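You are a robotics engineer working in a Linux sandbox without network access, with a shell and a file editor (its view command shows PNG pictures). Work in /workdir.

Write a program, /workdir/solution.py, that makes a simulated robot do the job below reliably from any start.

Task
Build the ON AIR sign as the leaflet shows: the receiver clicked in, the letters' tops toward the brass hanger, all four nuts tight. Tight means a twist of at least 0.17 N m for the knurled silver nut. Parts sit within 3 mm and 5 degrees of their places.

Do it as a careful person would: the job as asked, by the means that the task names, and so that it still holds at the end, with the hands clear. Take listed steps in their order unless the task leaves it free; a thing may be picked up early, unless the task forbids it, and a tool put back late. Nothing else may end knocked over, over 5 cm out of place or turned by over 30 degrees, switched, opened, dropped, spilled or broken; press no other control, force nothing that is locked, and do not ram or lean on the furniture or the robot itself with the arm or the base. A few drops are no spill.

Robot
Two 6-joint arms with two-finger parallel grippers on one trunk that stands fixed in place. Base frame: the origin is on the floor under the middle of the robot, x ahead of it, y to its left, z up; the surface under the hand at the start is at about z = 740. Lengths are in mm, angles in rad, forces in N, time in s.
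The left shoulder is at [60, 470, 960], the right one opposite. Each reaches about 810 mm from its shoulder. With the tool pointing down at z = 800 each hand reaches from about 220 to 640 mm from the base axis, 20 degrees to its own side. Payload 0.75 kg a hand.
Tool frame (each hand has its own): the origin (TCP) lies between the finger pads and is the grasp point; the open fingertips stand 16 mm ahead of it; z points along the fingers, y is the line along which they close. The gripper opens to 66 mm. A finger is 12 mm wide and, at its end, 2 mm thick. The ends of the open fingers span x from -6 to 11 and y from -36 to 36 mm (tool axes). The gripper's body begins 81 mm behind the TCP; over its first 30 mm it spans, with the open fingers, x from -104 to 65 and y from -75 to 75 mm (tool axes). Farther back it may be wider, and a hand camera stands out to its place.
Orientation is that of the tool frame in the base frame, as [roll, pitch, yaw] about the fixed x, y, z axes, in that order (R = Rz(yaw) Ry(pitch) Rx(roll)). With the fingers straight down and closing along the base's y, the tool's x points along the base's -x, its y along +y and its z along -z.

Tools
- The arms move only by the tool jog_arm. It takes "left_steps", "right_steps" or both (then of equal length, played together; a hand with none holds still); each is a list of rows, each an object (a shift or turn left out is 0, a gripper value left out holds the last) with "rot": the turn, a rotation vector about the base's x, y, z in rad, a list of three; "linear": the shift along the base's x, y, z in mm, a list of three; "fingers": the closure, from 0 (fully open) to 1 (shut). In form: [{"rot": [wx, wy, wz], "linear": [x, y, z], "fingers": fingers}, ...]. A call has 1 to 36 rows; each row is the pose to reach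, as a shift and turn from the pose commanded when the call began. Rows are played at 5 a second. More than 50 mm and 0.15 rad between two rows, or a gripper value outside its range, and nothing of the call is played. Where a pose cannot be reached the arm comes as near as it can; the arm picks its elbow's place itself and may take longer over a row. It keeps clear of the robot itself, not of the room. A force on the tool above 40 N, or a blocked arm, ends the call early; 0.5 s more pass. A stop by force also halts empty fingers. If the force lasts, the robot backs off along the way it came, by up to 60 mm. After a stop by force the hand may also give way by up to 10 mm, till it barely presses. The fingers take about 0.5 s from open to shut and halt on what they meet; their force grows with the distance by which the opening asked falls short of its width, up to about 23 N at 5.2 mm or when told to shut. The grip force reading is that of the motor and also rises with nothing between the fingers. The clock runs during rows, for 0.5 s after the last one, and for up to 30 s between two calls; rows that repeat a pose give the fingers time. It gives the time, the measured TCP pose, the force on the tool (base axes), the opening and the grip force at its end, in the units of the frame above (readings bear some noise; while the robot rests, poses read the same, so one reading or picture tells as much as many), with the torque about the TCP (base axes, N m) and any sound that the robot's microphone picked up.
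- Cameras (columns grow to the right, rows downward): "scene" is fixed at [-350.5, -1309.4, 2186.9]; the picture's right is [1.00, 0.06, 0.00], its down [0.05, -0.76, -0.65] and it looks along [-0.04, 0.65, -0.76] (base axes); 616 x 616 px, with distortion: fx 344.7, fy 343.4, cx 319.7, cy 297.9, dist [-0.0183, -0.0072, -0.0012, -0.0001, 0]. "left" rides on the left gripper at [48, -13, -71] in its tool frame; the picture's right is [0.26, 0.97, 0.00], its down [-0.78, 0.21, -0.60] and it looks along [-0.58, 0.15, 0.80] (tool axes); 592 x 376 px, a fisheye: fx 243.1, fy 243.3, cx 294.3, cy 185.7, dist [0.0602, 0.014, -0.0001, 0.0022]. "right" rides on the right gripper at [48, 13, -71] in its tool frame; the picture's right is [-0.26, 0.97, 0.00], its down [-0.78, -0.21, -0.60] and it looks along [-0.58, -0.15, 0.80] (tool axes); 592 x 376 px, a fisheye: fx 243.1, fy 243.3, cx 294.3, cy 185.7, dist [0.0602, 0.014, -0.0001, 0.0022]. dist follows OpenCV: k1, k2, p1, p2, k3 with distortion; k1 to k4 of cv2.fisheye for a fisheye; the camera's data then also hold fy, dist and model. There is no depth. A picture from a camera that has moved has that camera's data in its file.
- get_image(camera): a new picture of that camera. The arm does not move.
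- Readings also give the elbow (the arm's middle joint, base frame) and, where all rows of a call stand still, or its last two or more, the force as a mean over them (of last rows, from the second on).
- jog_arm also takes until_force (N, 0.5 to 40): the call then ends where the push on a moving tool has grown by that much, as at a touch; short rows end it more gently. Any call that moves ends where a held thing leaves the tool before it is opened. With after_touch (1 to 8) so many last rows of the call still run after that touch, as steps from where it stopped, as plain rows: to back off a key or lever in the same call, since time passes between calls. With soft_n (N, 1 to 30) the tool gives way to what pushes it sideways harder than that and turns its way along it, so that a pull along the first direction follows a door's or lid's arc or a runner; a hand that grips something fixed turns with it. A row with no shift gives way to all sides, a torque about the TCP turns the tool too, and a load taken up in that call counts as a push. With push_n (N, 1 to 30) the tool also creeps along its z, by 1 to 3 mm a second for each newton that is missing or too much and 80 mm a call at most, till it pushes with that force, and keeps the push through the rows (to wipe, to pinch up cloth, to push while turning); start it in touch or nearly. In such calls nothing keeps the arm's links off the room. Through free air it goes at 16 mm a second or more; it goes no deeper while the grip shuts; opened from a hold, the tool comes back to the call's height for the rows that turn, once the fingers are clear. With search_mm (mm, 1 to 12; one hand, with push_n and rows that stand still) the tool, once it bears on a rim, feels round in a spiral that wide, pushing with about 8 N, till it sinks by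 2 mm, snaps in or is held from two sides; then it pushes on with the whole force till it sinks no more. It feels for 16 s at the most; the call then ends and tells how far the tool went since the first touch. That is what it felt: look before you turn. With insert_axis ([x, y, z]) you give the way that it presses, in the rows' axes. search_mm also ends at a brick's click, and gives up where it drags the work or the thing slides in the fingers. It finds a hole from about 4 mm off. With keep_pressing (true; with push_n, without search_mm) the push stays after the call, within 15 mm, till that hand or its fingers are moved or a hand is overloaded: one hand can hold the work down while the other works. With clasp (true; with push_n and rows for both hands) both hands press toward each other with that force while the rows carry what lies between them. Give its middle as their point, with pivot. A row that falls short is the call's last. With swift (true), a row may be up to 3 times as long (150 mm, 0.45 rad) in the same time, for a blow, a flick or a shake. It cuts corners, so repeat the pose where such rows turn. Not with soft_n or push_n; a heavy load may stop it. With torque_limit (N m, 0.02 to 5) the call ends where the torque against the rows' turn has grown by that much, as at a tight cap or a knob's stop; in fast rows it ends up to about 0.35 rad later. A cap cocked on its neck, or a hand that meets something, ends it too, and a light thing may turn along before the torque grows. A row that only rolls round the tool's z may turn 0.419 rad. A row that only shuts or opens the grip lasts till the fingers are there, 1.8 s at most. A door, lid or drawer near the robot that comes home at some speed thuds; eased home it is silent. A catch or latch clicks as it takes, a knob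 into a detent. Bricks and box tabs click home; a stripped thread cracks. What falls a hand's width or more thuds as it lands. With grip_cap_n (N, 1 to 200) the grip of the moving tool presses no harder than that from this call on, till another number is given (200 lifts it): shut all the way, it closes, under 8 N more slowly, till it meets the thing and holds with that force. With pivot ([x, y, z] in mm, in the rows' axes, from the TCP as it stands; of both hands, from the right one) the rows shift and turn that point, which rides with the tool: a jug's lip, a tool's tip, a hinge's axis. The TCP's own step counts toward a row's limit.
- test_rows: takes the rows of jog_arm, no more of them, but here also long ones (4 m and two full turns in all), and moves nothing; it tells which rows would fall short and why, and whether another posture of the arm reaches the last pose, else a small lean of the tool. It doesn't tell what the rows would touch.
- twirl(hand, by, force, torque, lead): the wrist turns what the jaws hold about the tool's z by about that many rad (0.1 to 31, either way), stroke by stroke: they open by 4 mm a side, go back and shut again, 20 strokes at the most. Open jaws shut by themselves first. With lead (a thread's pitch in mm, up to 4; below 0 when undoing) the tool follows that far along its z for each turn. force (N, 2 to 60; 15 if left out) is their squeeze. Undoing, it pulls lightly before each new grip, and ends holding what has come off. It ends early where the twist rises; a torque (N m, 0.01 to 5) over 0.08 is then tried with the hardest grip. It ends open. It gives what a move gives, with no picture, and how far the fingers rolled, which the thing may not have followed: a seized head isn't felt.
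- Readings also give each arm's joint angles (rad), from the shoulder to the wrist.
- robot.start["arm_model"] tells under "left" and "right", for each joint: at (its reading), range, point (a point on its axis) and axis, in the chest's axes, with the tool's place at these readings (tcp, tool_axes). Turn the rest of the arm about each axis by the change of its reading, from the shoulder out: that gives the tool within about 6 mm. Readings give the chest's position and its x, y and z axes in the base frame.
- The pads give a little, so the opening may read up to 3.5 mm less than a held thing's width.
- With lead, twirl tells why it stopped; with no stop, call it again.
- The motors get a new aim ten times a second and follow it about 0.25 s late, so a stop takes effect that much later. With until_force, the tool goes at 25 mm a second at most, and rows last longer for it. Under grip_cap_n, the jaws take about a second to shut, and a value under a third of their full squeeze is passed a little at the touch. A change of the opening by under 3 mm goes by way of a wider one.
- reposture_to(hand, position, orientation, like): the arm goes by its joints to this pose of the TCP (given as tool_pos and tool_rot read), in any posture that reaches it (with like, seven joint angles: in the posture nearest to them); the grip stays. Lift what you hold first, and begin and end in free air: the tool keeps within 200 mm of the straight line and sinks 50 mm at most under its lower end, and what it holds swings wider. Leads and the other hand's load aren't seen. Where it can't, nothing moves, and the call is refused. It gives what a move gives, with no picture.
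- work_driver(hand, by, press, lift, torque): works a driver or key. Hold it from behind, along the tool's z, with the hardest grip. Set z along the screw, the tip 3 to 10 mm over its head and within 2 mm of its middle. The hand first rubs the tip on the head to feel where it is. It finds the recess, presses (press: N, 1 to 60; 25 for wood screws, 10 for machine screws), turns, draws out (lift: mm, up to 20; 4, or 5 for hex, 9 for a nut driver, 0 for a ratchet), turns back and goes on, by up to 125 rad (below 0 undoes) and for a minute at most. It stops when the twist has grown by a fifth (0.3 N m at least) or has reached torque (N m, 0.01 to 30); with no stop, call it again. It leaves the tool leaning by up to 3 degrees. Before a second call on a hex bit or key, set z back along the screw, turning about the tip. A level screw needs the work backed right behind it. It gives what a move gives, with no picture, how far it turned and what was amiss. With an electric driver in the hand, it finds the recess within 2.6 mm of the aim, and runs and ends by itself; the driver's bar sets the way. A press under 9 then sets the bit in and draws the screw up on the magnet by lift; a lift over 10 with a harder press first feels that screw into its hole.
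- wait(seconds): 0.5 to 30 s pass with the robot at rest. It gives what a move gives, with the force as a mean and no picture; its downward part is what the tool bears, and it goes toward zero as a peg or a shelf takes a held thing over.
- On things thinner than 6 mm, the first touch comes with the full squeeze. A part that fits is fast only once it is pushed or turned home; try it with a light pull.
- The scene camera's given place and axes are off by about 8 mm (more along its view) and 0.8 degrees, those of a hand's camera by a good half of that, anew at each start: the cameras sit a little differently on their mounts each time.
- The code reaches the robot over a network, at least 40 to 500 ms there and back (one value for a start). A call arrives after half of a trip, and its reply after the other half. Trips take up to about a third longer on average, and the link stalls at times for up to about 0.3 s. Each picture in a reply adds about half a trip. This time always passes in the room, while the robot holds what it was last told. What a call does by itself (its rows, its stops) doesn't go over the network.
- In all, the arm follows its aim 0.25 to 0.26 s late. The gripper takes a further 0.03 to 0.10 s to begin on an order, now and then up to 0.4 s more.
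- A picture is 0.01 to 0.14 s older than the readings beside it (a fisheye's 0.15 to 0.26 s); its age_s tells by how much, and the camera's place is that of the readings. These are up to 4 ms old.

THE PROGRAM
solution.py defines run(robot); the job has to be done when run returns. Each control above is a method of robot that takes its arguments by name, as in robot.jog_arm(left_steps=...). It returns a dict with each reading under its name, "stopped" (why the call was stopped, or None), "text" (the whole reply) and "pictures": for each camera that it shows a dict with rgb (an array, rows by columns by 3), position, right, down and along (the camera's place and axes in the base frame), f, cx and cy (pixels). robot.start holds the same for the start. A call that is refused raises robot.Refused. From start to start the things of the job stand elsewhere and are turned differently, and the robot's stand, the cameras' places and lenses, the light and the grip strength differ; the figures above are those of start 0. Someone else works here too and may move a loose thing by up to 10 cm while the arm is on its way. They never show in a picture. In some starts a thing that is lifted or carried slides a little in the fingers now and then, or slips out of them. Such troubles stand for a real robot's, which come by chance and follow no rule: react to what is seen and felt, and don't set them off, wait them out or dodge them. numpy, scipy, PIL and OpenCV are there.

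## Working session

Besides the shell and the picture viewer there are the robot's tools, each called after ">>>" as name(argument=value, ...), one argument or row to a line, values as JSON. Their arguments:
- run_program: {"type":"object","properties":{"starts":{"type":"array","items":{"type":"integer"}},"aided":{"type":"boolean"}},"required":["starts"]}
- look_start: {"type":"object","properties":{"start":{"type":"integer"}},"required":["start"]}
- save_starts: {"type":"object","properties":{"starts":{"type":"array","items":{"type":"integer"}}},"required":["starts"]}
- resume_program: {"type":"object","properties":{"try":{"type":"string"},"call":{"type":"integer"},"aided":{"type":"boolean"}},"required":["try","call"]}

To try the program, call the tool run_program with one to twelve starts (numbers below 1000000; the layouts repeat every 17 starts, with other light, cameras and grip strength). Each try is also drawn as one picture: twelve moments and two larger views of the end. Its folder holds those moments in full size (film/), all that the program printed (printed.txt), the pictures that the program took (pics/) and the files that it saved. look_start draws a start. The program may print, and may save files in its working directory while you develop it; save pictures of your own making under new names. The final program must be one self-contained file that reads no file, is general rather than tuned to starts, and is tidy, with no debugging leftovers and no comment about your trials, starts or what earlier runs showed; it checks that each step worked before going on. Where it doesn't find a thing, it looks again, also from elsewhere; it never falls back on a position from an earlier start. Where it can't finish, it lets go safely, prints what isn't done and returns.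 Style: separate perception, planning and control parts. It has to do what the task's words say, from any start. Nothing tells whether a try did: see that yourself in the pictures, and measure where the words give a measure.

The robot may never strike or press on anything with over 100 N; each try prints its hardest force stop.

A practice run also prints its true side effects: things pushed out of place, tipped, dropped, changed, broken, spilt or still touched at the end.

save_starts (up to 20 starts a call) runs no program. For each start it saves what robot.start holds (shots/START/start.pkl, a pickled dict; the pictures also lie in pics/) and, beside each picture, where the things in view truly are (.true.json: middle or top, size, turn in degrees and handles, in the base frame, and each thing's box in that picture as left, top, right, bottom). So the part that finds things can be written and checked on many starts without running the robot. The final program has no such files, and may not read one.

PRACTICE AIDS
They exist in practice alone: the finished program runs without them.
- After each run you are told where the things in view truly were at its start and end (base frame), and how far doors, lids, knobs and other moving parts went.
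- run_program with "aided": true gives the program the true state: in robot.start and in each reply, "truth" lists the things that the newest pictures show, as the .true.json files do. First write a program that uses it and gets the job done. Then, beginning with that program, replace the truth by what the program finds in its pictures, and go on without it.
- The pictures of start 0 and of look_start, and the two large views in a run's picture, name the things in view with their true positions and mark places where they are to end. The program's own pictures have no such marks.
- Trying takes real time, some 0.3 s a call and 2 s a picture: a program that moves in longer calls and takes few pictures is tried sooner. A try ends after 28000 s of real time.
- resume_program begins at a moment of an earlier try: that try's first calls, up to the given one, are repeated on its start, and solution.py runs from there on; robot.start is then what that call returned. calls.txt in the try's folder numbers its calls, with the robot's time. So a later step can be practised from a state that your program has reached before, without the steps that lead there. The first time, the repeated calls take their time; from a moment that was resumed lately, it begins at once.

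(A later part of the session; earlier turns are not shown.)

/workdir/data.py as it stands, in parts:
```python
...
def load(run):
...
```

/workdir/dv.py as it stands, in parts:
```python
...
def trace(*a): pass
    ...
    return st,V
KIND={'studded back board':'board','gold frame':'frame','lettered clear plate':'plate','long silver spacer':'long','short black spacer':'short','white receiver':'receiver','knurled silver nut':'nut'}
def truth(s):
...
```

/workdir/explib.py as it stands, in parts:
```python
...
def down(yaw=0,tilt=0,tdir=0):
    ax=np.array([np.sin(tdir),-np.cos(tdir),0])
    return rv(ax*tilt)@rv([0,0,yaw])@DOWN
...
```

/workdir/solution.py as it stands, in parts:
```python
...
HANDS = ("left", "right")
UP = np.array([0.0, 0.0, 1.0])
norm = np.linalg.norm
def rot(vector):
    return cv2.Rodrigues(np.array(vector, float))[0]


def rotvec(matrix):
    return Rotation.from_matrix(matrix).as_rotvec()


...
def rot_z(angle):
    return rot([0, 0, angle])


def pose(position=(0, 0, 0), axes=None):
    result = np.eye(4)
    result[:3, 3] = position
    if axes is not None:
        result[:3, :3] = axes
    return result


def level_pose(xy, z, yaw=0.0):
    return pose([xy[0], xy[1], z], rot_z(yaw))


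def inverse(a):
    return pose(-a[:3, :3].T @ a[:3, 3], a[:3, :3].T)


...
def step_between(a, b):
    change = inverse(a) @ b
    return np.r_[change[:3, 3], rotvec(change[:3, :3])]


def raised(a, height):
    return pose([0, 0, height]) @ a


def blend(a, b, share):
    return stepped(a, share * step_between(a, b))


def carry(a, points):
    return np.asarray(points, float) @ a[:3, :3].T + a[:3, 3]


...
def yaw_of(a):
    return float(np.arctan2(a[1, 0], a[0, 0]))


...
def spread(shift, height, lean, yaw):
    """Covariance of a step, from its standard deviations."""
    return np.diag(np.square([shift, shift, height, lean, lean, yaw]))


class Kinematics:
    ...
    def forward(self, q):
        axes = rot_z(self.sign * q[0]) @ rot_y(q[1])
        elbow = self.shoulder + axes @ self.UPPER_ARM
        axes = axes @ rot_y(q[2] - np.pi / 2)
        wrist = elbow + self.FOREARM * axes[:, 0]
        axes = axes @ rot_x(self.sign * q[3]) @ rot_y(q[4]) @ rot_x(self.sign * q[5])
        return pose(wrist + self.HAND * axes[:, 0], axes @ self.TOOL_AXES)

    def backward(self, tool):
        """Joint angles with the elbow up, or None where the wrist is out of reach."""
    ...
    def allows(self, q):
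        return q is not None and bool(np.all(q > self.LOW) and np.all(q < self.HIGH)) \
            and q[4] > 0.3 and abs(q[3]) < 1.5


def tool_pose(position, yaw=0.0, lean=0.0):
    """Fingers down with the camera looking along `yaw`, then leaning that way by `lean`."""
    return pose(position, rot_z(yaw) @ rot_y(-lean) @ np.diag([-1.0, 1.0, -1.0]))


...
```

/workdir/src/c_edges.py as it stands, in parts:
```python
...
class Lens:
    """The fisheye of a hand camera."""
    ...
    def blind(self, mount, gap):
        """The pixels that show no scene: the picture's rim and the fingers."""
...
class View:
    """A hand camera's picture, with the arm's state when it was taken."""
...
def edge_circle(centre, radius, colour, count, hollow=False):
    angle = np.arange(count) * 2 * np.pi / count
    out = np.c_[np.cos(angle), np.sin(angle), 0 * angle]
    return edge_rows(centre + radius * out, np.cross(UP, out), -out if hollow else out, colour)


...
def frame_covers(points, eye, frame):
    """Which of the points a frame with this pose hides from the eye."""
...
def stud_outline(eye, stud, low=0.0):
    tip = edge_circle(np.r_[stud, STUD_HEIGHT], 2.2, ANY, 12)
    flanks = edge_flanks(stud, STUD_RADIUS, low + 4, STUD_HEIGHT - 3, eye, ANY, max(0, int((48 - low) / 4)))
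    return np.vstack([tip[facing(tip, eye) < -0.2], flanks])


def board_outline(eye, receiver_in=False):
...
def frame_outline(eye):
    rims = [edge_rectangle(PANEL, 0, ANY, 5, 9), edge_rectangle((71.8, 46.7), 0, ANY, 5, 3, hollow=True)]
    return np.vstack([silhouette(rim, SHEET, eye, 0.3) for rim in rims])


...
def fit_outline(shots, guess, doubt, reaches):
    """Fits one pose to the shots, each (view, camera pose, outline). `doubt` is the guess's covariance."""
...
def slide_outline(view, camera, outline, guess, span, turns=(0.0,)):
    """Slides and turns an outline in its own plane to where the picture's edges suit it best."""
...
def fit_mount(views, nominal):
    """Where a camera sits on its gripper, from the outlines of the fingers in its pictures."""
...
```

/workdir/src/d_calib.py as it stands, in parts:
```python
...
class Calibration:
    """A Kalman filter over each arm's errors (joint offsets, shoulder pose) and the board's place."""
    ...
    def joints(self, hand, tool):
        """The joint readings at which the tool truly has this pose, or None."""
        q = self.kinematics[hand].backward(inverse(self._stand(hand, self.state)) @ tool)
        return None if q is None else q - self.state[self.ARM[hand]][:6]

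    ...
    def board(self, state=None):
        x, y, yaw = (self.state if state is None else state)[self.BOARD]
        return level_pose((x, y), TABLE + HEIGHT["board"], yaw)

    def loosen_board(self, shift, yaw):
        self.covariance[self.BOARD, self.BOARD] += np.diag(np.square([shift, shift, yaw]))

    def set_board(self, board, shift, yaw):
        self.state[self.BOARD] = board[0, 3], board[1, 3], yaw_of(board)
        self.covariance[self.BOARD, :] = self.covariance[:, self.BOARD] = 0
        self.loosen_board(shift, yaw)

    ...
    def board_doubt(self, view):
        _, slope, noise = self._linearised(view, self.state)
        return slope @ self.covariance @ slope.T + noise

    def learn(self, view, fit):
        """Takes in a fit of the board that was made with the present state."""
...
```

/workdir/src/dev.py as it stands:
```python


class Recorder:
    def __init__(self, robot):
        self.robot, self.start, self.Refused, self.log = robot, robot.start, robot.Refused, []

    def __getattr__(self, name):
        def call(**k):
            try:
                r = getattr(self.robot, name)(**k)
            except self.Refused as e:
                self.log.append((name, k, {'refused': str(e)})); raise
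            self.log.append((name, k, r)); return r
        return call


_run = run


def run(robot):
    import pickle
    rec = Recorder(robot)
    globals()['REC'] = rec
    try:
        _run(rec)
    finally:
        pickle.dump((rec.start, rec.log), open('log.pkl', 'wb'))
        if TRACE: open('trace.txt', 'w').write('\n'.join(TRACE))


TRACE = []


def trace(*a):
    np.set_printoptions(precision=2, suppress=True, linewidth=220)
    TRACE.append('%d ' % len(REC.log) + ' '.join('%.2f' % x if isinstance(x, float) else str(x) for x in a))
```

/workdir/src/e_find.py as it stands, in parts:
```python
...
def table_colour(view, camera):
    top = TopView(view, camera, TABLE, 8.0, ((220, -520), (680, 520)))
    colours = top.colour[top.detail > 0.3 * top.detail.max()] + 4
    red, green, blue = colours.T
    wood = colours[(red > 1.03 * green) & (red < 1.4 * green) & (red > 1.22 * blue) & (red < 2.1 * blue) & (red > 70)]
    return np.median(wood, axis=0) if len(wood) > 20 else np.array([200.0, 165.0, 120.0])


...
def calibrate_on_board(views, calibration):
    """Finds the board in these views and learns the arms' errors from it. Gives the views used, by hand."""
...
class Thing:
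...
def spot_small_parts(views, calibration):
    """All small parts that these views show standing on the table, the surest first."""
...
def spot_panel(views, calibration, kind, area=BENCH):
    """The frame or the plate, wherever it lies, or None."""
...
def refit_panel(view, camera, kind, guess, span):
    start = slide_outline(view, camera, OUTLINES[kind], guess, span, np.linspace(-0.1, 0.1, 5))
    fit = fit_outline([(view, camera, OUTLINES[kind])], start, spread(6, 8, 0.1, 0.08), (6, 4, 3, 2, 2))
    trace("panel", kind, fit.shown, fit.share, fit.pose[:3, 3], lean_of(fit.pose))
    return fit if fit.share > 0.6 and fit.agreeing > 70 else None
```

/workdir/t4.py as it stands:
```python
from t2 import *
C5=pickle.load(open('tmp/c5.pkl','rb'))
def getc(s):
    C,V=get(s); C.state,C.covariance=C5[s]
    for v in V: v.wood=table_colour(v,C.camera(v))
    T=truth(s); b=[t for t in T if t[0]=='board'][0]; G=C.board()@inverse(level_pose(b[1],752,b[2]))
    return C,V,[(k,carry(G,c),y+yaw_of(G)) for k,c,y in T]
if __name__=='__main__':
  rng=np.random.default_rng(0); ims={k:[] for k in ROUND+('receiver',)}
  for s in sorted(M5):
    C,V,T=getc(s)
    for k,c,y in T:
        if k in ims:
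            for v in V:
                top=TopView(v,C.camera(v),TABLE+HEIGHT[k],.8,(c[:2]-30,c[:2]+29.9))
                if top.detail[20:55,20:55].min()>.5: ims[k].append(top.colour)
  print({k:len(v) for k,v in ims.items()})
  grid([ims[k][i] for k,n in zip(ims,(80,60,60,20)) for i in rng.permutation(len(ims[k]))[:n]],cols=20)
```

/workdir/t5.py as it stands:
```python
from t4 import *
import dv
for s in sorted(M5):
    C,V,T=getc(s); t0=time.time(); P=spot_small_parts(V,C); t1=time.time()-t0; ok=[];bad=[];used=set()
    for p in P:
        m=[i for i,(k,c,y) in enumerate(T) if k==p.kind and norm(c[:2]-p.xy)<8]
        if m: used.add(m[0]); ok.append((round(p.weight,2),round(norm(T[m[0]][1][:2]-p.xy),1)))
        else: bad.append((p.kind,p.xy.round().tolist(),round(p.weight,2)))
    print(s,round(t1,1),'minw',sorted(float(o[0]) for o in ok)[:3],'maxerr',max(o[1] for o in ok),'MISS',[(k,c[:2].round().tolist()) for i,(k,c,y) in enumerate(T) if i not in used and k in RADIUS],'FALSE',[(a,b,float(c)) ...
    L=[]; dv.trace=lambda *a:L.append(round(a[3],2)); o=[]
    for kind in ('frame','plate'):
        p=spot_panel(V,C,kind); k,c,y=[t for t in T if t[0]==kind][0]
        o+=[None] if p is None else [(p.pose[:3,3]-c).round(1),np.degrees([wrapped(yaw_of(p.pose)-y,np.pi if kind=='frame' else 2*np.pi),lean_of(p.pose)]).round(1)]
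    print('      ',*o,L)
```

```bash
cd /workdir
cat > src/f_scene.py <<'E'
# =====================================================================================
# Perception: the sign as built so far, and what the hands hold
# =====================================================================================

@dataclass
class Scene:
    """What lies where, and what has been fitted (as (kind, stud) pairs; the stud may be None)."""
    parts: list = field(default_factory=list)
    panels: dict = field(default_factory=dict)
    fitted: set = field(default_factory=set)
    rests: list = field(default_factory=list)
    bare: np.ndarray = None
    clutter: np.ndarray = None

    def has(self, kind, stud=None):
        return (kind, stud) in self.fitted

    def stack_height(self, stud):
        return max([0.0] + [SEAT[kind] for kind, at in self.fitted if at in (stud, None) and kind != "receiver"])

    def loose(self, kind):
        return [part for part in self.parts if part.kind == kind]


def seat_pose(kind, stud=None):
    """A part's place on the board."""
    xy = SOCKET_AT if kind == "receiver" else (0, 0) if stud is None else STUDS[stud]
    return level_pose(xy, SEAT[kind])


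def lifted(edges, height):
    return edges + height * np.eye(12)[2]


def sign_outline(eye, scene, frame_over=None):
    """The board with what is on it. `frame_over` is the pose of a frame that is held above it."""
    edges = [board_outline(eye, scene.has("receiver"))]
    edges += [stud_outline(eye, STUDS[stud], scene.stack_height(stud)) for stud in range(4) if not scene.has("nut", stud)]
    edges = np.vstack(edges)
    frame = seat_pose("frame") if scene.has("frame") else frame_over
    if frame is not None:
        edges = edges[~frame_covers(edges[:, :3], eye, frame)]
    if scene.has("frame"):
        edges = np.vstack([edges, lifted(frame_outline(eye - SEAT["frame"] * UP), SEAT["frame"])])
    return edges


def track_board(view, calibration, scene, frame_held=None):
    """The board as this view shows it, which also refines the calibration; None if it isn't near its place."""
    camera, guess = calibration.camera(view), calibration.board()
    over = None if frame_held is None else inverse(guess) @ calibration.tool(view.hand, view.q) @ frame_held
    outline = functools.partial(sign_outline, scene=scene, frame_over=over)
    doubt = 2 * calibration.board_doubt(view) + spread(1.5, 0.1, 0.001, 0.015)
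    fit = fit_outline([(view, camera, outline)], guess, doubt, (5, 3, 2, 2))
    for span, turn in ((8, 0.06), (22, 0.2)):
        if fit.share < 0.72:
            start = slide_outline(view, camera, outline, guess, span, np.linspace(-turn, turn, 7))
            fit = max(fit, fit_outline([(view, camera, outline)], start, doubt, (5, 3, 2, 2)), key=lambda f: f.agreeing)
    change = step_between(guess, fit.pose)
    trace("board", view.hand, fit.shown, fit.share, change[:3], np.degrees(change[3:]))
    if fit.share < 0.5 or fit.agreeing < 30:
        return None
    seen = inverse(camera) @ fit.pose
    calibration.loosen_board(0.3 + max(0.0, norm(change[:2]) - 1), 0.003 + abs(change[5]))
    calibration.learn(view, fit)
    return calibration.camera(view) @ seen


def refit_part(view, camera, part, span):
    """A small part near where it was last seen, or None."""
    outline = OUTLINES[part.kind]
    turns = np.linspace(-0.15, 0.15, 5) if part.kind == "receiver" else (0.0,)
    start = slide_outline(view, camera, outline, part.pose, span, turns)
    fit = fit_outline([(view, camera, outline)], start, spread(4, 1.0, 0.01, 0.1), (5, 3, 2))
    trace("part", part.kind, fit.shown, fit.share, step_between(part.pose, fit.pose)[:3])
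    return fit.pose if fit.share > 0.55 and fit.agreeing > 15 else None


def measure_held(view, mount, kind, guess):
    """A held thing's pose in the tool's axes, or None where it isn't seen there."""
    outline, panel = OUTLINES[kind], kind in ("frame", "plate")
    shots = [(view, mount, outline)]
    if panel:
        fit = fit_outline(shots, guess, spread(3, 3, 0.05, 0.03), (12, 8, 5, 3, 2, 2))
    else:
        fit = fit_outline(shots, guess, spread(2, 0.7, 0.012, 0.03), (8, 5, 3, 2))
    if fit.share < 0.7:
        for tip in ((0, 0), (0.15, 0), (-0.15, 0), (0, 0.15), (0, -0.15)):
            start = slide_outline(view, mount, outline, guess @ pose(axes=rot([*tip, 0])), 8)
            other = fit_outline(shots, start, spread(4, 4, 0.12, 0.08), (10, 6, 4, 2, 2))
            fit = other if other.agreeing > 1.15 * fit.agreeing else fit
    change = step_between(guess, fit.pose)
    trace("held", kind, fit.shown, fit.share, fit.pose[:3, 3], change[:3], np.degrees(change[3:]))
    return fit.pose if fit.share > 0.5 else None


E
cat > src/g_plan.py <<'E'
# =====================================================================================
# Planning
# =====================================================================================

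def corners(a, half, centre=(0, 0)):
    return carry(a, [(centre[0] + x * half[0], centre[1] + y * half[1], 0) for x, y in ((1, 1), (-1, 1), (-1, -1), (1, -1))])


class Relief:
    """The height of whatever stands on the table, on a grid."""

    PITCH = 2.0
    SHAPE = (640, 320)

    def __init__(self, scene, board, without=()):
        self.height = np.full(self.SHAPE, TABLE, np.float32)
        if scene.clutter is not None:
            self.height += scene.clutter
        for rest in scene.rests:
            for half, centre in REST_BARS:
                self.box(rest, half, centre)
        for thing in scene.parts + list(scene.panels.values()):
            if thing not in without:
                self.add(thing.kind, thing.pose)
        if "board" not in without:
            self.add("board", board)
            for kind, stud in scene.fitted:
                self.add(kind, board @ seat_pose(kind, stud))

    @classmethod
    def cells(cls, points):
        cell = np.round((np.asarray(points)[..., :2] - BENCH[0]) / cls.PITCH).astype(np.int32)
        return np.clip(cell, 0, (cls.SHAPE[1] - 1, cls.SHAPE[0] - 1))

    def polygon(self, points, top):
        inside = cv2.fillConvexPoly(np.zeros(self.SHAPE, np.uint8), self.cells(points), 1)
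        self.height[(inside > 0) & (self.height < top)] = top

    def box(self, a, half, centre=(0, 0), above=0.0):
        points = corners(a, half, centre)
        self.polygon(points, points[:, 2].max() + above)

    def disc(self, centre, radius):
        self.polygon(edge_circle(centre, radius, ANY, 16)[:, :3], centre[2])

    def add(self, kind, a):
        if kind in ROUND:
            self.disc(a[:3, 3], RADIUS[kind])
        elif kind == "receiver":
            self.box(a, RECEIVER)
        elif kind == "frame":
            for sign in (-1, 1):
                self.box(a, (PANEL[0], 14), (0, 61 * sign))
                self.box(a, (14, PANEL[1]), (86 * sign, 0))
        elif kind == "plate":
            self.box(a, PANEL)
            self.box(a, (62, 55), above=13)
        else:
            self.box(a, PANEL)
            self.box(a @ pose([0, 0, -11]), (14, 12), (0, 87))
            self.box(a, SOCKET_OUTER, SOCKET_AT, SOCKET_HEIGHT)
            for stud in STUDS:
                self.disc(carry(a, np.r_[stud, STUD_HEIGHT]), STUD_RADIUS)

    @functools.lru_cache(maxsize=8)
    def widened(self, margin):
        size = 2 * int(round(margin / self.PITCH)) + 1
        return cv2.dilate(self.height, cv2.getStructuringElement(cv2.MORPH_ELLIPSE, (size, size)))

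    def clearance(self, points, margin):
        """How far the lowest of these points lies above what is within `margin` of it."""
        cell = self.cells(points)
        return float((points[:, 2] - self.widened(margin)[cell[:, 1], cell[:, 0]]).min())


REST_BARS = [((6, 85), (53, 0)), ((6, 85), (-53, 0)), ((53, 6), (0, 0))]


@functools.lru_cache(maxsize=None)
def gripper_points(gap):
    points = []
    for side, hull in itertools.product((-1, 1), FINGER_HULLS[:2]):
        ends = np.array(hull, float)
        ends[:, 1] = side * (ends[:, 1] + gap / 2)
        points += [np.linspace(a, b, int(norm(a - b) / 4) + 2) for a, b in itertools.combinations(ends, 2)]
    for low, high in (((-104, -75, -111), (65, 75, -81)), ((28, -36, -85), (66, 36, -62))):
        grid = np.stack(np.meshgrid(*[np.linspace(a, b, int((b - a) / 9) + 2) for a, b in zip(low, high)]), -1)
        points.append(grid.reshape(-1, 3))
    return np.vstack(points)


def load_points(kind, held):
    """Points on the underside of a held thing, in the tool's axes."""
    if kind in ("frame", "plate"):
        flat = [(x, y, -SHEET) for x in np.linspace(-100, 100, 21) for y in np.linspace(-75, 75, 16)]
        return carry(held, flat)
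    rim = edge_circle(-HEIGHT[kind] * UP, RADIUS[kind], ANY, 16)[:, :3]
    return carry(held, np.vstack([rim, -HEIGHT[kind] * UP]))


@dataclass
class Grasp:
    hand: str
    tool: np.ndarray
    opening: float
    width: float
    cost: float = 0.0


class Planner:
    """Chooses grasps, places and paths."""

    EASY_REACH, FULL_REACH = 520.0, 590.0
    LEANS = (0.0, 0.15, 0.3, 0.45, 0.58, 0.68, 0.76)
    YAWS = np.arange(24) * np.pi / 12
    # Where the pads take a part: along the tool's x, and the fingertips' height over the part's foot.
    PINCH = {"long": (2.5, 10.0), "short": (2.5, 3.5), "nut": (0.0, 4.5), "receiver": (2.5, 8.0)}

    def __init__(self, calibration, scene):
        self.calibration, self.scene = calibration, scene

    def relief(self, *without):
        return Relief(self.scene, self.calibration.board(), without)

    def distance(self, hand, xy):
        return norm(np.asarray(xy)[..., :2] - self.calibration.kinematics[hand].shoulder[:2], axis=-1)

    def strain(self, hand, tool, rises=(0.0,)):
        """How awkward a pose is for an arm, also when raised by each of `rises`; infinite where out of reach."""
        kinematics, worst = self.calibration.kinematics[hand], 0.0
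        for rise in rises:
            q = self.calibration.joints(hand, raised(tool, rise))
            stretch = norm(tool[:3, 3] + rise * UP - kinematics.HAND * tool[:3, 2] - kinematics.shoulder)
            if not kinematics.allows(q) or stretch > self.FULL_REACH + (6 if rise else 0):
                return np.inf
            worst = max(worst, (max(0.0, stretch - self.EASY_REACH) / 45) ** 2 + 0.08 * q[5] ** 2 + q[3] ** 2)
        return worst

    @staticmethod
    def crowding(relief, tool, opening):
        """0 where the open gripper has ample room in this pose, infinite where it has none."""
        points = carry(tool, gripper_points(round(opening)))
        for margin, cost in ((12, 0.0), (8, 0.7), (4, 2.5), (2, 6.0)):
            if relief.clearance(points, margin) > 1.0:
                return cost
        return np.inf

    def part_tool(self, kind, xy, foot, yaw, lean):
        """The tool's pose for a part whose foot is at this height."""
        along, tips = self.PINCH[kind]
        tips = tips if lean == 0 else min(tips, 3.0 + 0.5 * (HEIGHT[kind] - 14))
        pad = pose([along if lean == 0 else 2.5, 0, 10.0])
        height = foot + tips + (FINGERTIP - 10) * np.cos(lean) + 6.5 * np.sin(lean)
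        return tool_pose([xy[0], xy[1], height], yaw, lean) @ inverse(pad)

    def part_grasps(self, hand, part, lean, relief, crosswise=False):
        """The ways to take a small part from the table with this hand and lean, best first."""
        if part.kind == "receiver":
            ways = [(yaw_of(part.pose) + k * np.pi / 2, 2 * RECEIVER[1 - k % 2]) for k in range(0, 4, 1 if crosswise else 2)]
        else:
            ways = [(yaw, 2 * RADIUS[part.kind]) for yaw in self.YAWS]
        grasps = []
        for yaw, width in ways:
            tool = self.part_tool(part.kind, part.xy, part.pose[2, 3] - HEIGHT[part.kind], yaw, lean)
            strain = self.strain(hand, tool, (0, 70))
            if np.isfinite(strain):
                cost, room = min((self.crowding(relief, tool, width + room) + extra, room) for room, extra in ((18, 0), (11, 1)))
                if np.isfinite(cost):
                    grasps.append(Grasp(hand, tool, width + room, width, cost + strain))
        return sorted(grasps, key=lambda grasp: grasp.cost)

    def path(self, hand, start, goal, points, relief):
        """Tool poses from start to goal: up, across above everything, and down."""
        ends = [self.calibration.joints(hand, tool) for tool in (start, goal)]
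        shares = np.linspace(0, 1, 25)
        across = [self.calibration.tool(hand, ends[0] + share * (ends[1] - ends[0])) for share in shares]
        across = [raised(tool, start[2, 3] + share * (goal[2, 3] - start[2, 3]) - tool[2, 3]) for tool, share in zip(across, shares)]
        lowest = np.array([tool[2, 3] + 14 - relief.clearance(carry(tool, points), 16) for tool in across])
        if all(tool[2, 3] >= low for tool, low in zip(across, lowest)):
            return across
        level = max(lowest.max(), min(start[2, 3], goal[2, 3]))
        return [start] + [raised(tool, max(0.0, level - tool[2, 3])) for tool in across] + [goal]


E
cat > src/h_control.py <<'E'
# =====================================================================================
# Control
# =====================================================================================

class Trouble(Exception):
    """A step did not work out."""


class Arms:
    """Moves the arms in true poses, making up for their calibrated errors and their joints' friction."""

    SLACK = np.array([0.005, 0.018, 0.014, 0.003, 0.005, 0.005])

    def __init__(self, robot, calibration):
        self.robot, self.calibration = robot, calibration
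        self.q, self.reading, self._blind = {}, None, {}
        self.lag = {hand: np.zeros(6) for hand in HANDS}
        self._read(robot.start)
        self.nominal_mount = {hand: inverse(calibration.kinematics[hand].forward(self.q[hand]))
                              @ self._camera_pose(robot.start["pictures"][hand]) for hand in HANDS}
        calibration.mount = dict(self.nominal_mount)

    @staticmethod
    def _camera_pose(picture):
        axes = Rotation.from_matrix(np.c_[picture["right"], picture["down"], picture["along"]]).as_matrix()
        return pose(picture["position"], axes)

    def _read(self, reply):
        self.reading = reply
        for hand in HANDS:
            axes = Rotation.from_euler("xyz", reply[hand + "_tool_rot"]).as_matrix()
            q = self.calibration.kinematics[hand].backward(pose(reply[hand + "_tool_pos"], axes))
            self.q[hand] = np.delete(reply[hand + "_joint angles"], 2) if q is None else q
        return reply

    def tool(self, hand):
        return self.calibration.tool(hand, self.q[hand])

    def gap(self, hand):
        return self.reading[hand + "_finger_gap"]

    def look(self, hand):
        picture = self.robot.get_image(camera=hand)["pictures"][hand]
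        q = self.calibration.kinematics[hand].backward(self._camera_pose(picture) @ inverse(self.nominal_mount[hand]))
        self.q[hand] = self.q[hand] if q is None else q
        image = cv2.GaussianBlur(np.asarray(picture["rgb"], np.float32), (0, 0), 0.7)
        return self.prepare(View(hand, self.q[hand], self.gap(hand), Lens(picture), image))

    def prepare(self, view):
        mount = self.calibration.mount[view.hand]
        key = (round(view.gap), mount.tobytes())
        if key not in self._blind:
            self._blind[key] = view.lens.blind(mount, view.gap)
        view.blind = self._blind[key]
        view.wood = table_colour(view, self.calibration.camera(view))
        return view

    def _jog(self, hand, rows, opening=None, **options):
        if opening is not None:
            rows = [dict(row, fingers=float(np.clip(1 - opening / OPEN, 0, 1))) for row in rows]
        reply = self._read(self.robot.jog_arm(**{hand + "_steps": rows}, **options))
        if reply["stopped"] or options:
            trace("jog", hand, options, reply["stopped"], self.tool(hand)[:3, 3], reply[hand + "_wrist_force"], self.gap(hand), reply["text"].split("left_tool_pos")[0][-300:].replace("\n", " | "))
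        return reply

    def follow(self, hand, path, pace=36.0, opening=None, dwell=1, **options):
        """Moves along these tool poses, `pace` mm a row at the most. Gives the last reply."""
        kinematics = self.calibration.kinematics[hand]
        lengths = [max(norm(step[:3]), norm(step[3:]) * 300, 1e-6) for step in map(step_between, path, path[1:])]
        marks = np.r_[0, np.cumsum(lengths)]
        count = int(np.ceil(marks[-1] / pace))
        if count > 2:
            strides = np.r_[0.35, 0.8, np.ones(count - 2), 0.8, 0.35, 0.1]
        else:
            strides = np.ones(count)
        targets = []
        for mark in np.cumsum(strides) / strides.sum() * marks[-1]:
            i = min(np.searchsorted(marks, mark) - 1, len(lengths) - 1)
            targets.append(self.calibration.joints(hand, blend(path[i], path[i + 1], (mark - marks[i]) / lengths[i])))
        if any(q is None for q in targets):
            raise Trouble("a pose was out of reach")
        while targets:
            batch, targets = targets[:33], targets[33:]
            start, lag = self.q[hand], self.lag[hand]
            origin, previous, rows = kinematics.forward(start), start, []
            for q in batch:
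                lag = np.where(np.abs(q - previous) > 0.0015, np.sign(q - previous) * self.SLACK / 2, lag)
                previous = np.where(np.abs(q - previous) > 0.0015, q, previous)
                aim = kinematics.forward(q + lag - self.lag[hand])
                rows.append({"linear": (aim[:3, 3] - origin[:3, 3]).tolist(),
                             "rot": rotvec(aim[:3, :3] @ origin[:3, :3].T).tolist()})
            reply = self._jog(hand, rows + rows[-1:] * (0 if targets else dwell), opening, **options)
            if reply["stopped"]:
                self.lag[hand] = np.zeros(6)
                break
            self.lag[hand] = np.clip(lag + batch[-1] - self.q[hand], -self.SLACK / 2, self.SLACK / 2)
        miss = step_between(path[-1], self.tool(hand))
        trace("moved", hand, path[-1][:3, 3], "by", float(marks[-1]), "miss", self.tool(hand)[:3, 3] - path[-1][:3, 3], np.degrees(miss[3:]))
        return reply

    def move(self, hand, goal, pace=20.0, **options):
        return self.follow(hand, [self.tool(hand), goal], pace, **options)

    def settle(self, hand, goal, within=1.0, tries=3):
        for _ in range(tries):
            miss = step_between(goal, self.tool(hand))
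            if max(norm(miss[:3]), 100 * norm(miss[3:])) < within:
                break
            self.move(hand, goal)

    def set_opening(self, hand, opening, **options):
        return self._jog(hand, [{}] * 3, opening, **options)

    def press(self, hand, force, rows=3, **options):
        """Presses along the fingers with this force."""
        self.lag[hand] = np.zeros(6)
        return self._jog(hand, [{}] * rows, push_n=force, **options)

    def twirl(self, hand, **options):
        self.lag[hand] = np.zeros(6)
        reply = self._read(self.robot.twirl(hand=hand, **options))
        trace("twirl", options, reply["stopped"], self.tool(hand)[:3, 3], reply["text"].replace("\n", " | "))
        return reply


E
cat > x2.py <<'E'
class Job:
    SURVEY=[(280,400,930,0,-.15,66),(290,230,930,0,-.1,66),(290,60,930,0,-.1,66),(400,40,920,-.9,.0,66),(380,100,900,-.2,.1,33),(470,70,920,-.5,.3,66),(540,230,930,-.2,.3,66),(480,230,930,-1.4,.1,66),(530,400,930,0,.1,66),(410,400,930,0,0,66)]
    def __init__(s,robot):
        s.cal=Calibration(); s.scene=Scene(); s.arms=Arms(robot,s.cal); s.plan=Planner(s.cal,s.scene); s.load={h:None for h in HANDS}
    def travel(s,h,goal,opening=None,pace=36.,without=()):
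        pts=gripper_points(round(max(s.arms.gap(h),opening or 0)))
        if s.load[h] is not None: pts=np.vstack([pts,load_points(s.load[h].kind,s.load[h].pose)])
        return s.arms.follow(h,s.plan.path(h,s.arms.tool(h),goal,pts,s.plan.relief(*without)),pace,opening)
    def park(s,h): s.travel(h,tool_pose([280,400 if h=='left' else -400,930],0,-.15),66)
    def survey(s):
        V=[]
        for h in HANDS: s.park(h)
        for h,g in (('left',1),('right',-1)):
            for x,y,z,yaw,lean,f in s.SURVEY:
                s.travel(h,tool_pose([x,y*g,z],yaw*g,lean),f); V.append(s.arms.look(h))
            s.cal.mount[h],share=fit_mount([v for v in V if v.hand==h],s.arms.nominal_mount[h])
        for v in V: s.arms.prepare(v)
        trace(calibrate_on_board(V,s.cal))
        s.scene.parts=[p for p in spot_small_parts(V,s.cal) if p.weight>.15]
        for k in ('frame','plate'): s.scene.panels[k]=spot_panel(V,s.cal,k)
    def pick(s,h,part):
        a=s.arms; g=s.plan.part_grasps(h,part,0,s.plan.relief(part))[0]; rel=pose(-part.pose[:3,3])@g.tool
        for rise,op,span in ((60,66,10),(HEIGHT[part.kind]+8,g.opening,4)):
            goal=raised(pose(part.pose[:3,3])@rel,rise)
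            s.travel(h,goal,op) if rise==60 else a.move(h,goal,opening=op)
            v=a.look(h); p=refit_part(v,s.cal.camera(v),part,span)
            if p is not None: part.pose=p
        goal=pose(part.pose[:3,3])@rel
        a.move(h,goal,8); a.settle(h,goal,1.2,2); v=a.look(h); p=refit_part(v,s.cal.camera(v),part,3)
        if p is not None: part.pose=p
        a.set_opening(h,0); trace('grip',a.gap(h),a.reading[h+'_finger_force'])
        held=inverse(a.tool(h))@part.pose; held[1,3]=0; s.scene.parts.remove(part); s.load[h]=Thing(part.kind,held)
        a.move(h,raised(a.tool(h),35),12); s.measure(h,a.look(h))
    def measure(s,h,v):
        p=measure_held(v,s.cal.mount[h],s.load[h].kind,s.load[h].pose)
        if p is not None: s.load[h].pose=p
    def pick_panel(s,h,kind,grip,opening):
        a=s.arms; th=s.scene.panels[kind]
        for rise in (90,30):
            goal=raised(th.pose@grip,rise); s.travel(h,goal,66) if rise==90 else a.move(h,goal,opening=opening)
            v=a.look(h); f=refit_panel(v,s.cal.camera(v),kind,th.pose,6)
            if f is not None: th.pose=f.pose
        goal=th.pose@grip; a.move(h,goal,8); a.settle(h,goal,1.,2); a.look(h)
        a.set_opening(h,0); trace('grip',a.gap(h),a.reading[h+'_finger_force'])
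        s.load[h]=Thing(kind,inverse(a.tool(h))@th.pose); del s.scene.panels[kind]; s.measure(h,a.look(h))
        a.move(h,raised(a.tool(h),45),8); s.measure(h,a.look(h))
    def align(s,h,stud,spin,above):
        a=s.arms; L=s.load[h]; seat=seat_pose(L.kind,stud)@pose(axes=rot_z(spin))
        s.travel(h,s.cal.board()@raised(seat,above+12)@inverse(L.pose),pace=20 if L.kind in('frame','plate') else 36)
        for i in range(6):
            v=a.look(h); s.measure(h,v); B=track_board(v,s.cal,s.scene,L.pose if L.kind=='frame' else None)
            if B is None: B=s.cal.board()
            want=B@raised(seat,above); foot=pose([0,0,-HEIGHT[L.kind]]); e=step_between(want@foot,a.tool(h)@L.pose@foot); trace('align',e[:3],np.degrees(e[3:]))
            goal=want@inverse(L.pose)
            if i and norm(e[:2])<.7 and abs(e[2])<2.5 and (L.kind not in('frame','plate') or norm(e[3:])<.008): break
            a.move(h,goal); a.settle(h,goal,.7,2)
        return goal
    def spin_for(s,h,stud):
        L=s.load[h]; B=s.cal.board(); c=[]
        for sp in (np.arange(24)*np.pi/12 if L.kind in ROUND else (0,np.pi) if L.kind!='plate' else (0,)):
            T=B@seat_pose(L.kind,stud)@pose(axes=rot_z(sp))@inverse(L.pose); k=s.plan.strain(h,T,(0,60))
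            if stud is not None: k+=3*norm((B[:3,:3].T@-T[:3,0])[:2]-[0,np.sign(STUDS[stud][1])])
            c.append((k,sp))
        trace('spin',min(c)); return min(c)[1]
    def fit(s,h,stud):
        a=s.arms; L=s.load[h]; k=L.kind; entry=(SOCKET_HEIGHT if k=='receiver' else STUD_HEIGHT)-(SEAT[k]-HEIGHT[k])
        goal=s.align(h,stud,s.spin_for(h,stud),entry+4); seat=raised(goal,-entry-4)
        def left(): return float(a.tool(h)[2,3]-seat[2,3])
        a.move(h,raised(goal,-min(entry+4,12) if k!='nut' else -6),3,until_force=10); trace('LEFT',k,left(),'entry',entry); a.look(h)
        if k=='receiver' or (left()>entry-3 and k!='nut'):
            a.press(h,20 if k=='receiver' else 10,search_mm=4); trace('LEFT',k,left()); a.look(h)
        if k=='nut':
            a.press(h,5); trace('LEFT',k,left()); a.look(h)
            for i in range(3):
                r=a.twirl(h,by=20,lead=1.0,torque=.25); trace('LEFT',k,left()); a.look(h)
                if r['stopped']: break
        elif k!='receiver':
            t=a.tool(h); a.move(h,raised(t,-left()-1),6,until_force=12); trace('LEFT',k,left()); a.look(h)
        a.set_opening(h,a.gap(h)+(12 if k!='nut' else 0)); s.load[h]=None; s.scene.fitted.add((k,stud))
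        a.move(h,raised(a.tool(h),left()*-1+entry+40),12); a.set_opening(h,66); track_board(a.look(h),s.cal,s.scene)
    def drag(s,h,grip,opening,motion):
        a=s.arms
        for rise in (75,25):
            goal=raised(s.cal.board()@grip,rise); s.travel(h,goal,66) if rise==75 else a.move(h,goal,opening=opening)
            B=track_board(a.look(h),s.cal,s.scene)
        goal=B@grip; a.move(h,goal,8); a.settle(h,goal,1.,2); a.set_opening(h,0); trace('grip',a.gap(h)); a.look(h)
        t=a.tool(h); a.move(h,motion@t,8); a.look(h); mv=a.tool(h)@inverse(t); a.set_opening(h,opening); a.move(h,raised(a.tool(h),85),opening=opening)
        s.cal.set_board(mv@s.cal.board(),10,.2); a.set_opening(h,66); track_board(a.look(h),s.cal,s.scene)
def run(robot):
    j=Job(robot); j.survey(); trace('SURVEYED'); B=j.cal.board(); P=j.plan
    near=lambda xy:min(HANDS,key=lambda h:P.distance(h,xy))
    def best(h,kind): return min([p for p in j.scene.loose(kind) if P.part_grasps(h,p,0,P.relief(p))],key=lambda p:P.distance(h,p.xy))
    def act(h):
        o=[x for x in HANDS if x!=h][0]
        if abs(j.arms.tool(o)[1,3])<330: j.park(o)
    rc=j.scene.loose('receiver')[0]; so=carry(B,np.r_[SOCKET_AT,0]); h=near(so)
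    j.pick(h,rc); j.fit(h,None)
    for stud in sorted(range(4),key=lambda i:min(P.distance(h,carry(B,np.r_[STUDS[i],0])) for h in HANDS))[:2]:
        h=near(carry(B,np.r_[STUDS[stud],0])); act(h); j.pick(h,best(h,'long')); j.fit(h,stud)
    act('left'); F=j.scene.panels['frame']
    c=[pose([0,61*sy,-2.5])@tool_pose([0,0,0],yaw)@pose([-2.5,0,-9]) for sy in(-1,1) for yaw in(0,np.pi)]
    j.pick_panel('left','frame',min(c,key=lambda g:P.strain('left',F.pose@g)),46); j.fit('left',None)
    act('right'); F=j.scene.panels['plate']
    c=[pose([0,-13,2])@tool_pose([0,0,0],yaw)@pose([-2.5,0,-FINGERTIP]) for yaw in(np.pi/2,-np.pi/2)]
    j.pick_panel('right','plate',min(c,key=lambda g:P.strain('right',F.pose@g)+P.strain('right',B@seat_pose('plate')@g)),17); j.fit('right',None)
E
cat > build.sh <<'E'
#!/bin/bash
# ./build.sh [job file]  -> dev build with recorder
cd /workdir; cat src/[a-h]_*.py ${1:-src/i_job.py} src/dev.py > solution.py; python -c "import ast;ast.parse(open('solution.py').read())"
E
chmod +x build.sh; ./build.sh x2.py
```

```text
(no output)
```

```bash
cd /workdir && cat build.sh && wc -l src/*.py x2.py && cat src/a_geometry.py src/b_kit.py
```

```text
#!/bin/bash
# ./build.sh [job file]  -> dev build with recorder
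cd /workdir; cat src/[a-h]_*.py ${1:-src/i_job.py} src/dev.py > solution.py; python -c "import ast;ast.parse(open('solution.py').read())"
  150 src/a_geometry.py
   58 src/b_kit.py
  326 src/c_edges.py
   76 src/d_calib.py
   36 src/dev.py
  248 src/e_find.py
   96 src/f_scene.py
  184 src/g_plan.py
  125 src/h_control.py
  105 x2.py
 1404 total
"""Builds the ON AIR sign.

Parts of this file: geometry and the kit's measures, perception, planning, control, the job.
Lengths are in mm, angles in rad. A pose is a 4 x 4 matrix; a step is six numbers, a shift and
a rotation vector in the pose's own axes.
"""
import functools
import itertools
from dataclasses import dataclass, field

import cv2
import numpy as np
from scipy.spatial.transform import Rotation

# =====================================================================================
# Geometry
# =====================================================================================

HANDS = ("left", "right")
UP = np.array([0.0, 0.0, 1.0])
norm = np.linalg.norm


def rot(vector):
    return cv2.Rodrigues(np.array(vector, float))[0]


def rotvec(matrix):
    return Rotation.from_matrix(matrix).as_rotvec()


def rot_x(angle):
    return rot([angle, 0, 0])


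def rot_y(angle):
    return rot([0, angle, 0])


def rot_z(angle):
    return rot([0, 0, angle])


def pose(position=(0, 0, 0), axes=None):
    result = np.eye(4)
    result[:3, 3] = position
    if axes is not None:
        result[:3, :3] = axes
    return result


def level_pose(xy, z, yaw=0.0):
    return pose([xy[0], xy[1], z], rot_z(yaw))


def inverse(a):
    return pose(-a[:3, :3].T @ a[:3, 3], a[:3, :3].T)


def stepped(a, step):
    return a @ pose(step[:3], rot(step[3:]))


def step_between(a, b):
    change = inverse(a) @ b
    return np.r_[change[:3, 3], rotvec(change[:3, :3])]


def raised(a, height):
    return pose([0, 0, height]) @ a


def blend(a, b, share):
    return stepped(a, share * step_between(a, b))


def carry(a, points):
    return np.asarray(points, float) @ a[:3, :3].T + a[:3, 3]


def adjoint(a):
    """Turns a step in the axes of `a` into the same motion in the axes that `a` is given in."""
    axes = a[:3, :3]
    return np.block([[axes, np.cross(a[:3, 3], axes.T).T], [np.zeros((3, 3)), axes]])


def yaw_of(a):
    return float(np.arctan2(a[1, 0], a[0, 0]))


def lean_of(a):
    return float(np.arccos(np.clip(abs(a[2, 2]), 0, 1)))


def wrapped(angle, period=2 * np.pi):
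    return (angle + period / 2) % period - period / 2


def spread(shift, height, lean, yaw):
    """Covariance of a step, from its standard deviations."""
    return np.diag(np.square([shift, shift, height, lean, lean, yaw]))


class Kinematics:
    """One arm as its motors see it: joint angles to the tool's pose and back."""

    UPPER_ARM, FOREARM, HAND = np.array([60.0, 0.0, 300.0]), 300.0, 199.7
    TOOL_AXES = np.array([[0.0, 0, 1], [0, 1, 0], [-1, 0, 0]])
    LOW = np.array([-3.0, -1.75, 0.45, -3.0, -1.75, -2.95])
    HIGH = np.array([3.0, 1.18, 3.0, 3.0, 2.12, 2.95])

    def __init__(self, hand):
        self.sign = -1 if hand == "left" else 1
        self.shoulder = np.array([60.0, -470.0 * self.sign, 960.0])

    def forward(self, q):
        axes = rot_z(self.sign * q[0]) @ rot_y(q[1])
        elbow = self.shoulder + axes @ self.UPPER_ARM
        axes = axes @ rot_y(q[2] - np.pi / 2)
        wrist = elbow + self.FOREARM * axes[:, 0]
        axes = axes @ rot_x(self.sign * q[3]) @ rot_y(q[4]) @ rot_x(self.sign * q[5])
        return pose(wrist + self.HAND * axes[:, 0], axes @ self.TOOL_AXES)

    def backward(self, tool):
        """Joint angles with the elbow up, or None where the wrist is out of reach."""
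        wrist = tool[:3, 3] - self.HAND * tool[:3, 2] - self.shoulder
        far, upper, fore = norm(wrist), norm(self.UPPER_ARM), self.FOREARM
        if not 50 < far < upper + fore:
            return None
        heading = np.arctan2(wrist[1], wrist[0])
        kink = np.arctan2(self.UPPER_ARM[0], self.UPPER_ARM[2])
        rise = np.arcsin(wrist[2] / far) + np.arccos((upper**2 + far**2 - fore**2) / (2 * upper * far))
        shoulder = np.pi / 2 - kink - rise
        elbow = np.pi + kink - np.arccos((upper**2 + fore**2 - far**2) / (2 * upper * fore))
        rest = (rot_z(heading) @ rot_y(shoulder + elbow - np.pi / 2)).T @ tool[:3, :3] @ self.TOOL_AXES.T
        return np.array([self.sign * heading, shoulder, elbow,
                         self.sign * np.arctan2(rest[1, 0], -rest[2, 0]),
                         np.arccos(np.clip(rest[0, 0], -1, 1)),
                         self.sign * np.arctan2(rest[0, 1], rest[0, 2])])

    def allows(self, q):
        return q is not None and bool(np.all(q > self.LOW) and np.all(q < self.HIGH)) \
            and q[4] > 0.3 and abs(q[3]) < 1.5


def tool_pose(position, yaw=0.0, lean=0.0):
    """Fingers down with the camera looking along `yaw`, then leaning that way by `lean`."""
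    return pose(position, rot_z(yaw) @ rot_y(-lean) @ np.diag([-1.0, 1.0, -1.0]))


# =====================================================================================
# The kit. A thing's own frame has its origin in the middle of its top face; the board's
# +y points to the hanger, the plate's +y to the tops of the letters.
# =====================================================================================

TABLE, TABLE_EDGE = 740.0, 200.0
PANEL = (100.0, 75.0)
WINDOW = (72.0, 47.0)
SHEET = 5.0
STUDS = np.array([[84.0, 59.0], [-84.0, 59.0], [-84.0, -59.0], [84.0, -59.0]])
STUD_RADIUS, STUD_HEIGHT = 3.0, 55.0
SOCKET_AT, SOCKET_OUTER, SOCKET_INNER, SOCKET_HEIGHT = (0.0, -18.0), (25.6, 15.6), (22.8, 12.8), 6.0
RECEIVER = (22.0, 12.0)
HEIGHT = {"board": 14.0, "receiver": 17.0, "long": 25.0, "short": 14.0, "nut": 14.0, "frame": SHEET, "plate": SHEET}
RADIUS = {"long": 9.5, "short": 9.3, "nut": 12.5, "receiver": 25.0}
FACE_RADIUS = {"long": 9.6, "short": 8.7, "nut": 11.75}
BORE = {"long": 3.1, "short": 3.1, "frame": 3.5}
ROUND = ("long", "short", "nut")
NAMES = {"board": "back board", "receiver": "receiver", "long": "long silver spacer", "frame": "gold frame",
         "short": "short black spacer", "plate": "lettered plate", "nut": "knurled nut"}
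# The height of each part's top face over the board's, once it is in its place.
SEAT = {"receiver": 17.0, "long": 25.0, "frame": 30.0, "short": 44.0, "plate": 49.0, "nut": 63.0}

LETTER_RADIUS, LETTER_AXIS, LETTER_FOOT = 2.8, 10.0, 3.0
LETTER_STROKES = [(-42.9, 22.9, -42.9, 42.0), (-10.9, 22.9, -10.9, 42.0), (-35.3, 50.0, -17.3, 50.0),
                  (11.0, 4.9, 11.0, 53.0), (43.1, 4.9, 43.1, 53.0), (18.6, 48.9, 35.6, 8.8),
                  (-59.6, -51.8, -44.2, -7.4), (-22.1, -52.4, -37.3, -8.1), (-48.3, -38.8, -31.3, -38.8),
                  (0.0, -52.1, 0.0, -5.1), (24.0, -52.1, 24.0, -5.1), (28.8, -7.9, 41.8, -7.9),
                  (28.8, -30.0, 41.8, -29.6), (40.3, -36.6, 53.1, -51.9)]
LETTER_BOWS = [(-26.9, 24.7, 16.6, 200, 340), (42.0, -18.9, 10.7, -80, 80)]

# The fingers in tool axes, as (x, distance outward from half the opening, z).
FINGERTIP = 16.35
FINGER_HULLS = [
    [(-1.1, 0, 16.3), (9, 0, 16.3), (-0.5, 2, 16.3), (9, 2, 16.3), (-26.5, 7.3, -54), (20, 5.8, -40),
     (20, 27, -40), (-20, 27, -50), (20, 7.6, -58), (-24, 7.8, -59)],
    [(19, 5.8, -38), (19, 27, -38), (25, 6.5, -45), (25, 28, -45), (28.5, 7, -53), (28.5, 29, -53),
     (26, 8, -61), (26, 30, -61), (10, 7, -55), (10, 28, -55)],
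    [(-26, 7.3, -55), (23, 7.5, -58), (23, 31, -58), (-26, 30, -55), (-20, 8, -70), (23, 8, -72),
     (23, 32, -72), (-20, 30, -70)]]
OPEN = 66.0


def letter_spine(pitch=2.5):
    """Points along the middle of the letters, and the direction of the stroke at each."""
    points, along = [], []
    for stroke in LETTER_STROKES:
        a, b = np.array(stroke[:2]), np.array(stroke[2:])
        count = int(norm(b - a) / pitch)
        points.append(a + (np.arange(count)[:, None] + 0.5) / count * (b - a))
        along.append(np.tile((b - a) / norm(b - a), (count, 1)))
    for x, y, radius, first, last in LETTER_BOWS:
        angle = np.radians(np.linspace(first, last, int(35 / pitch)))
        points.append(np.c_[x + radius * np.cos(angle), y + radius * np.sin(angle)])
        along.append(np.c_[-np.sin(angle), np.cos(angle)])
    return np.vstack(points), np.vstack(along)
```

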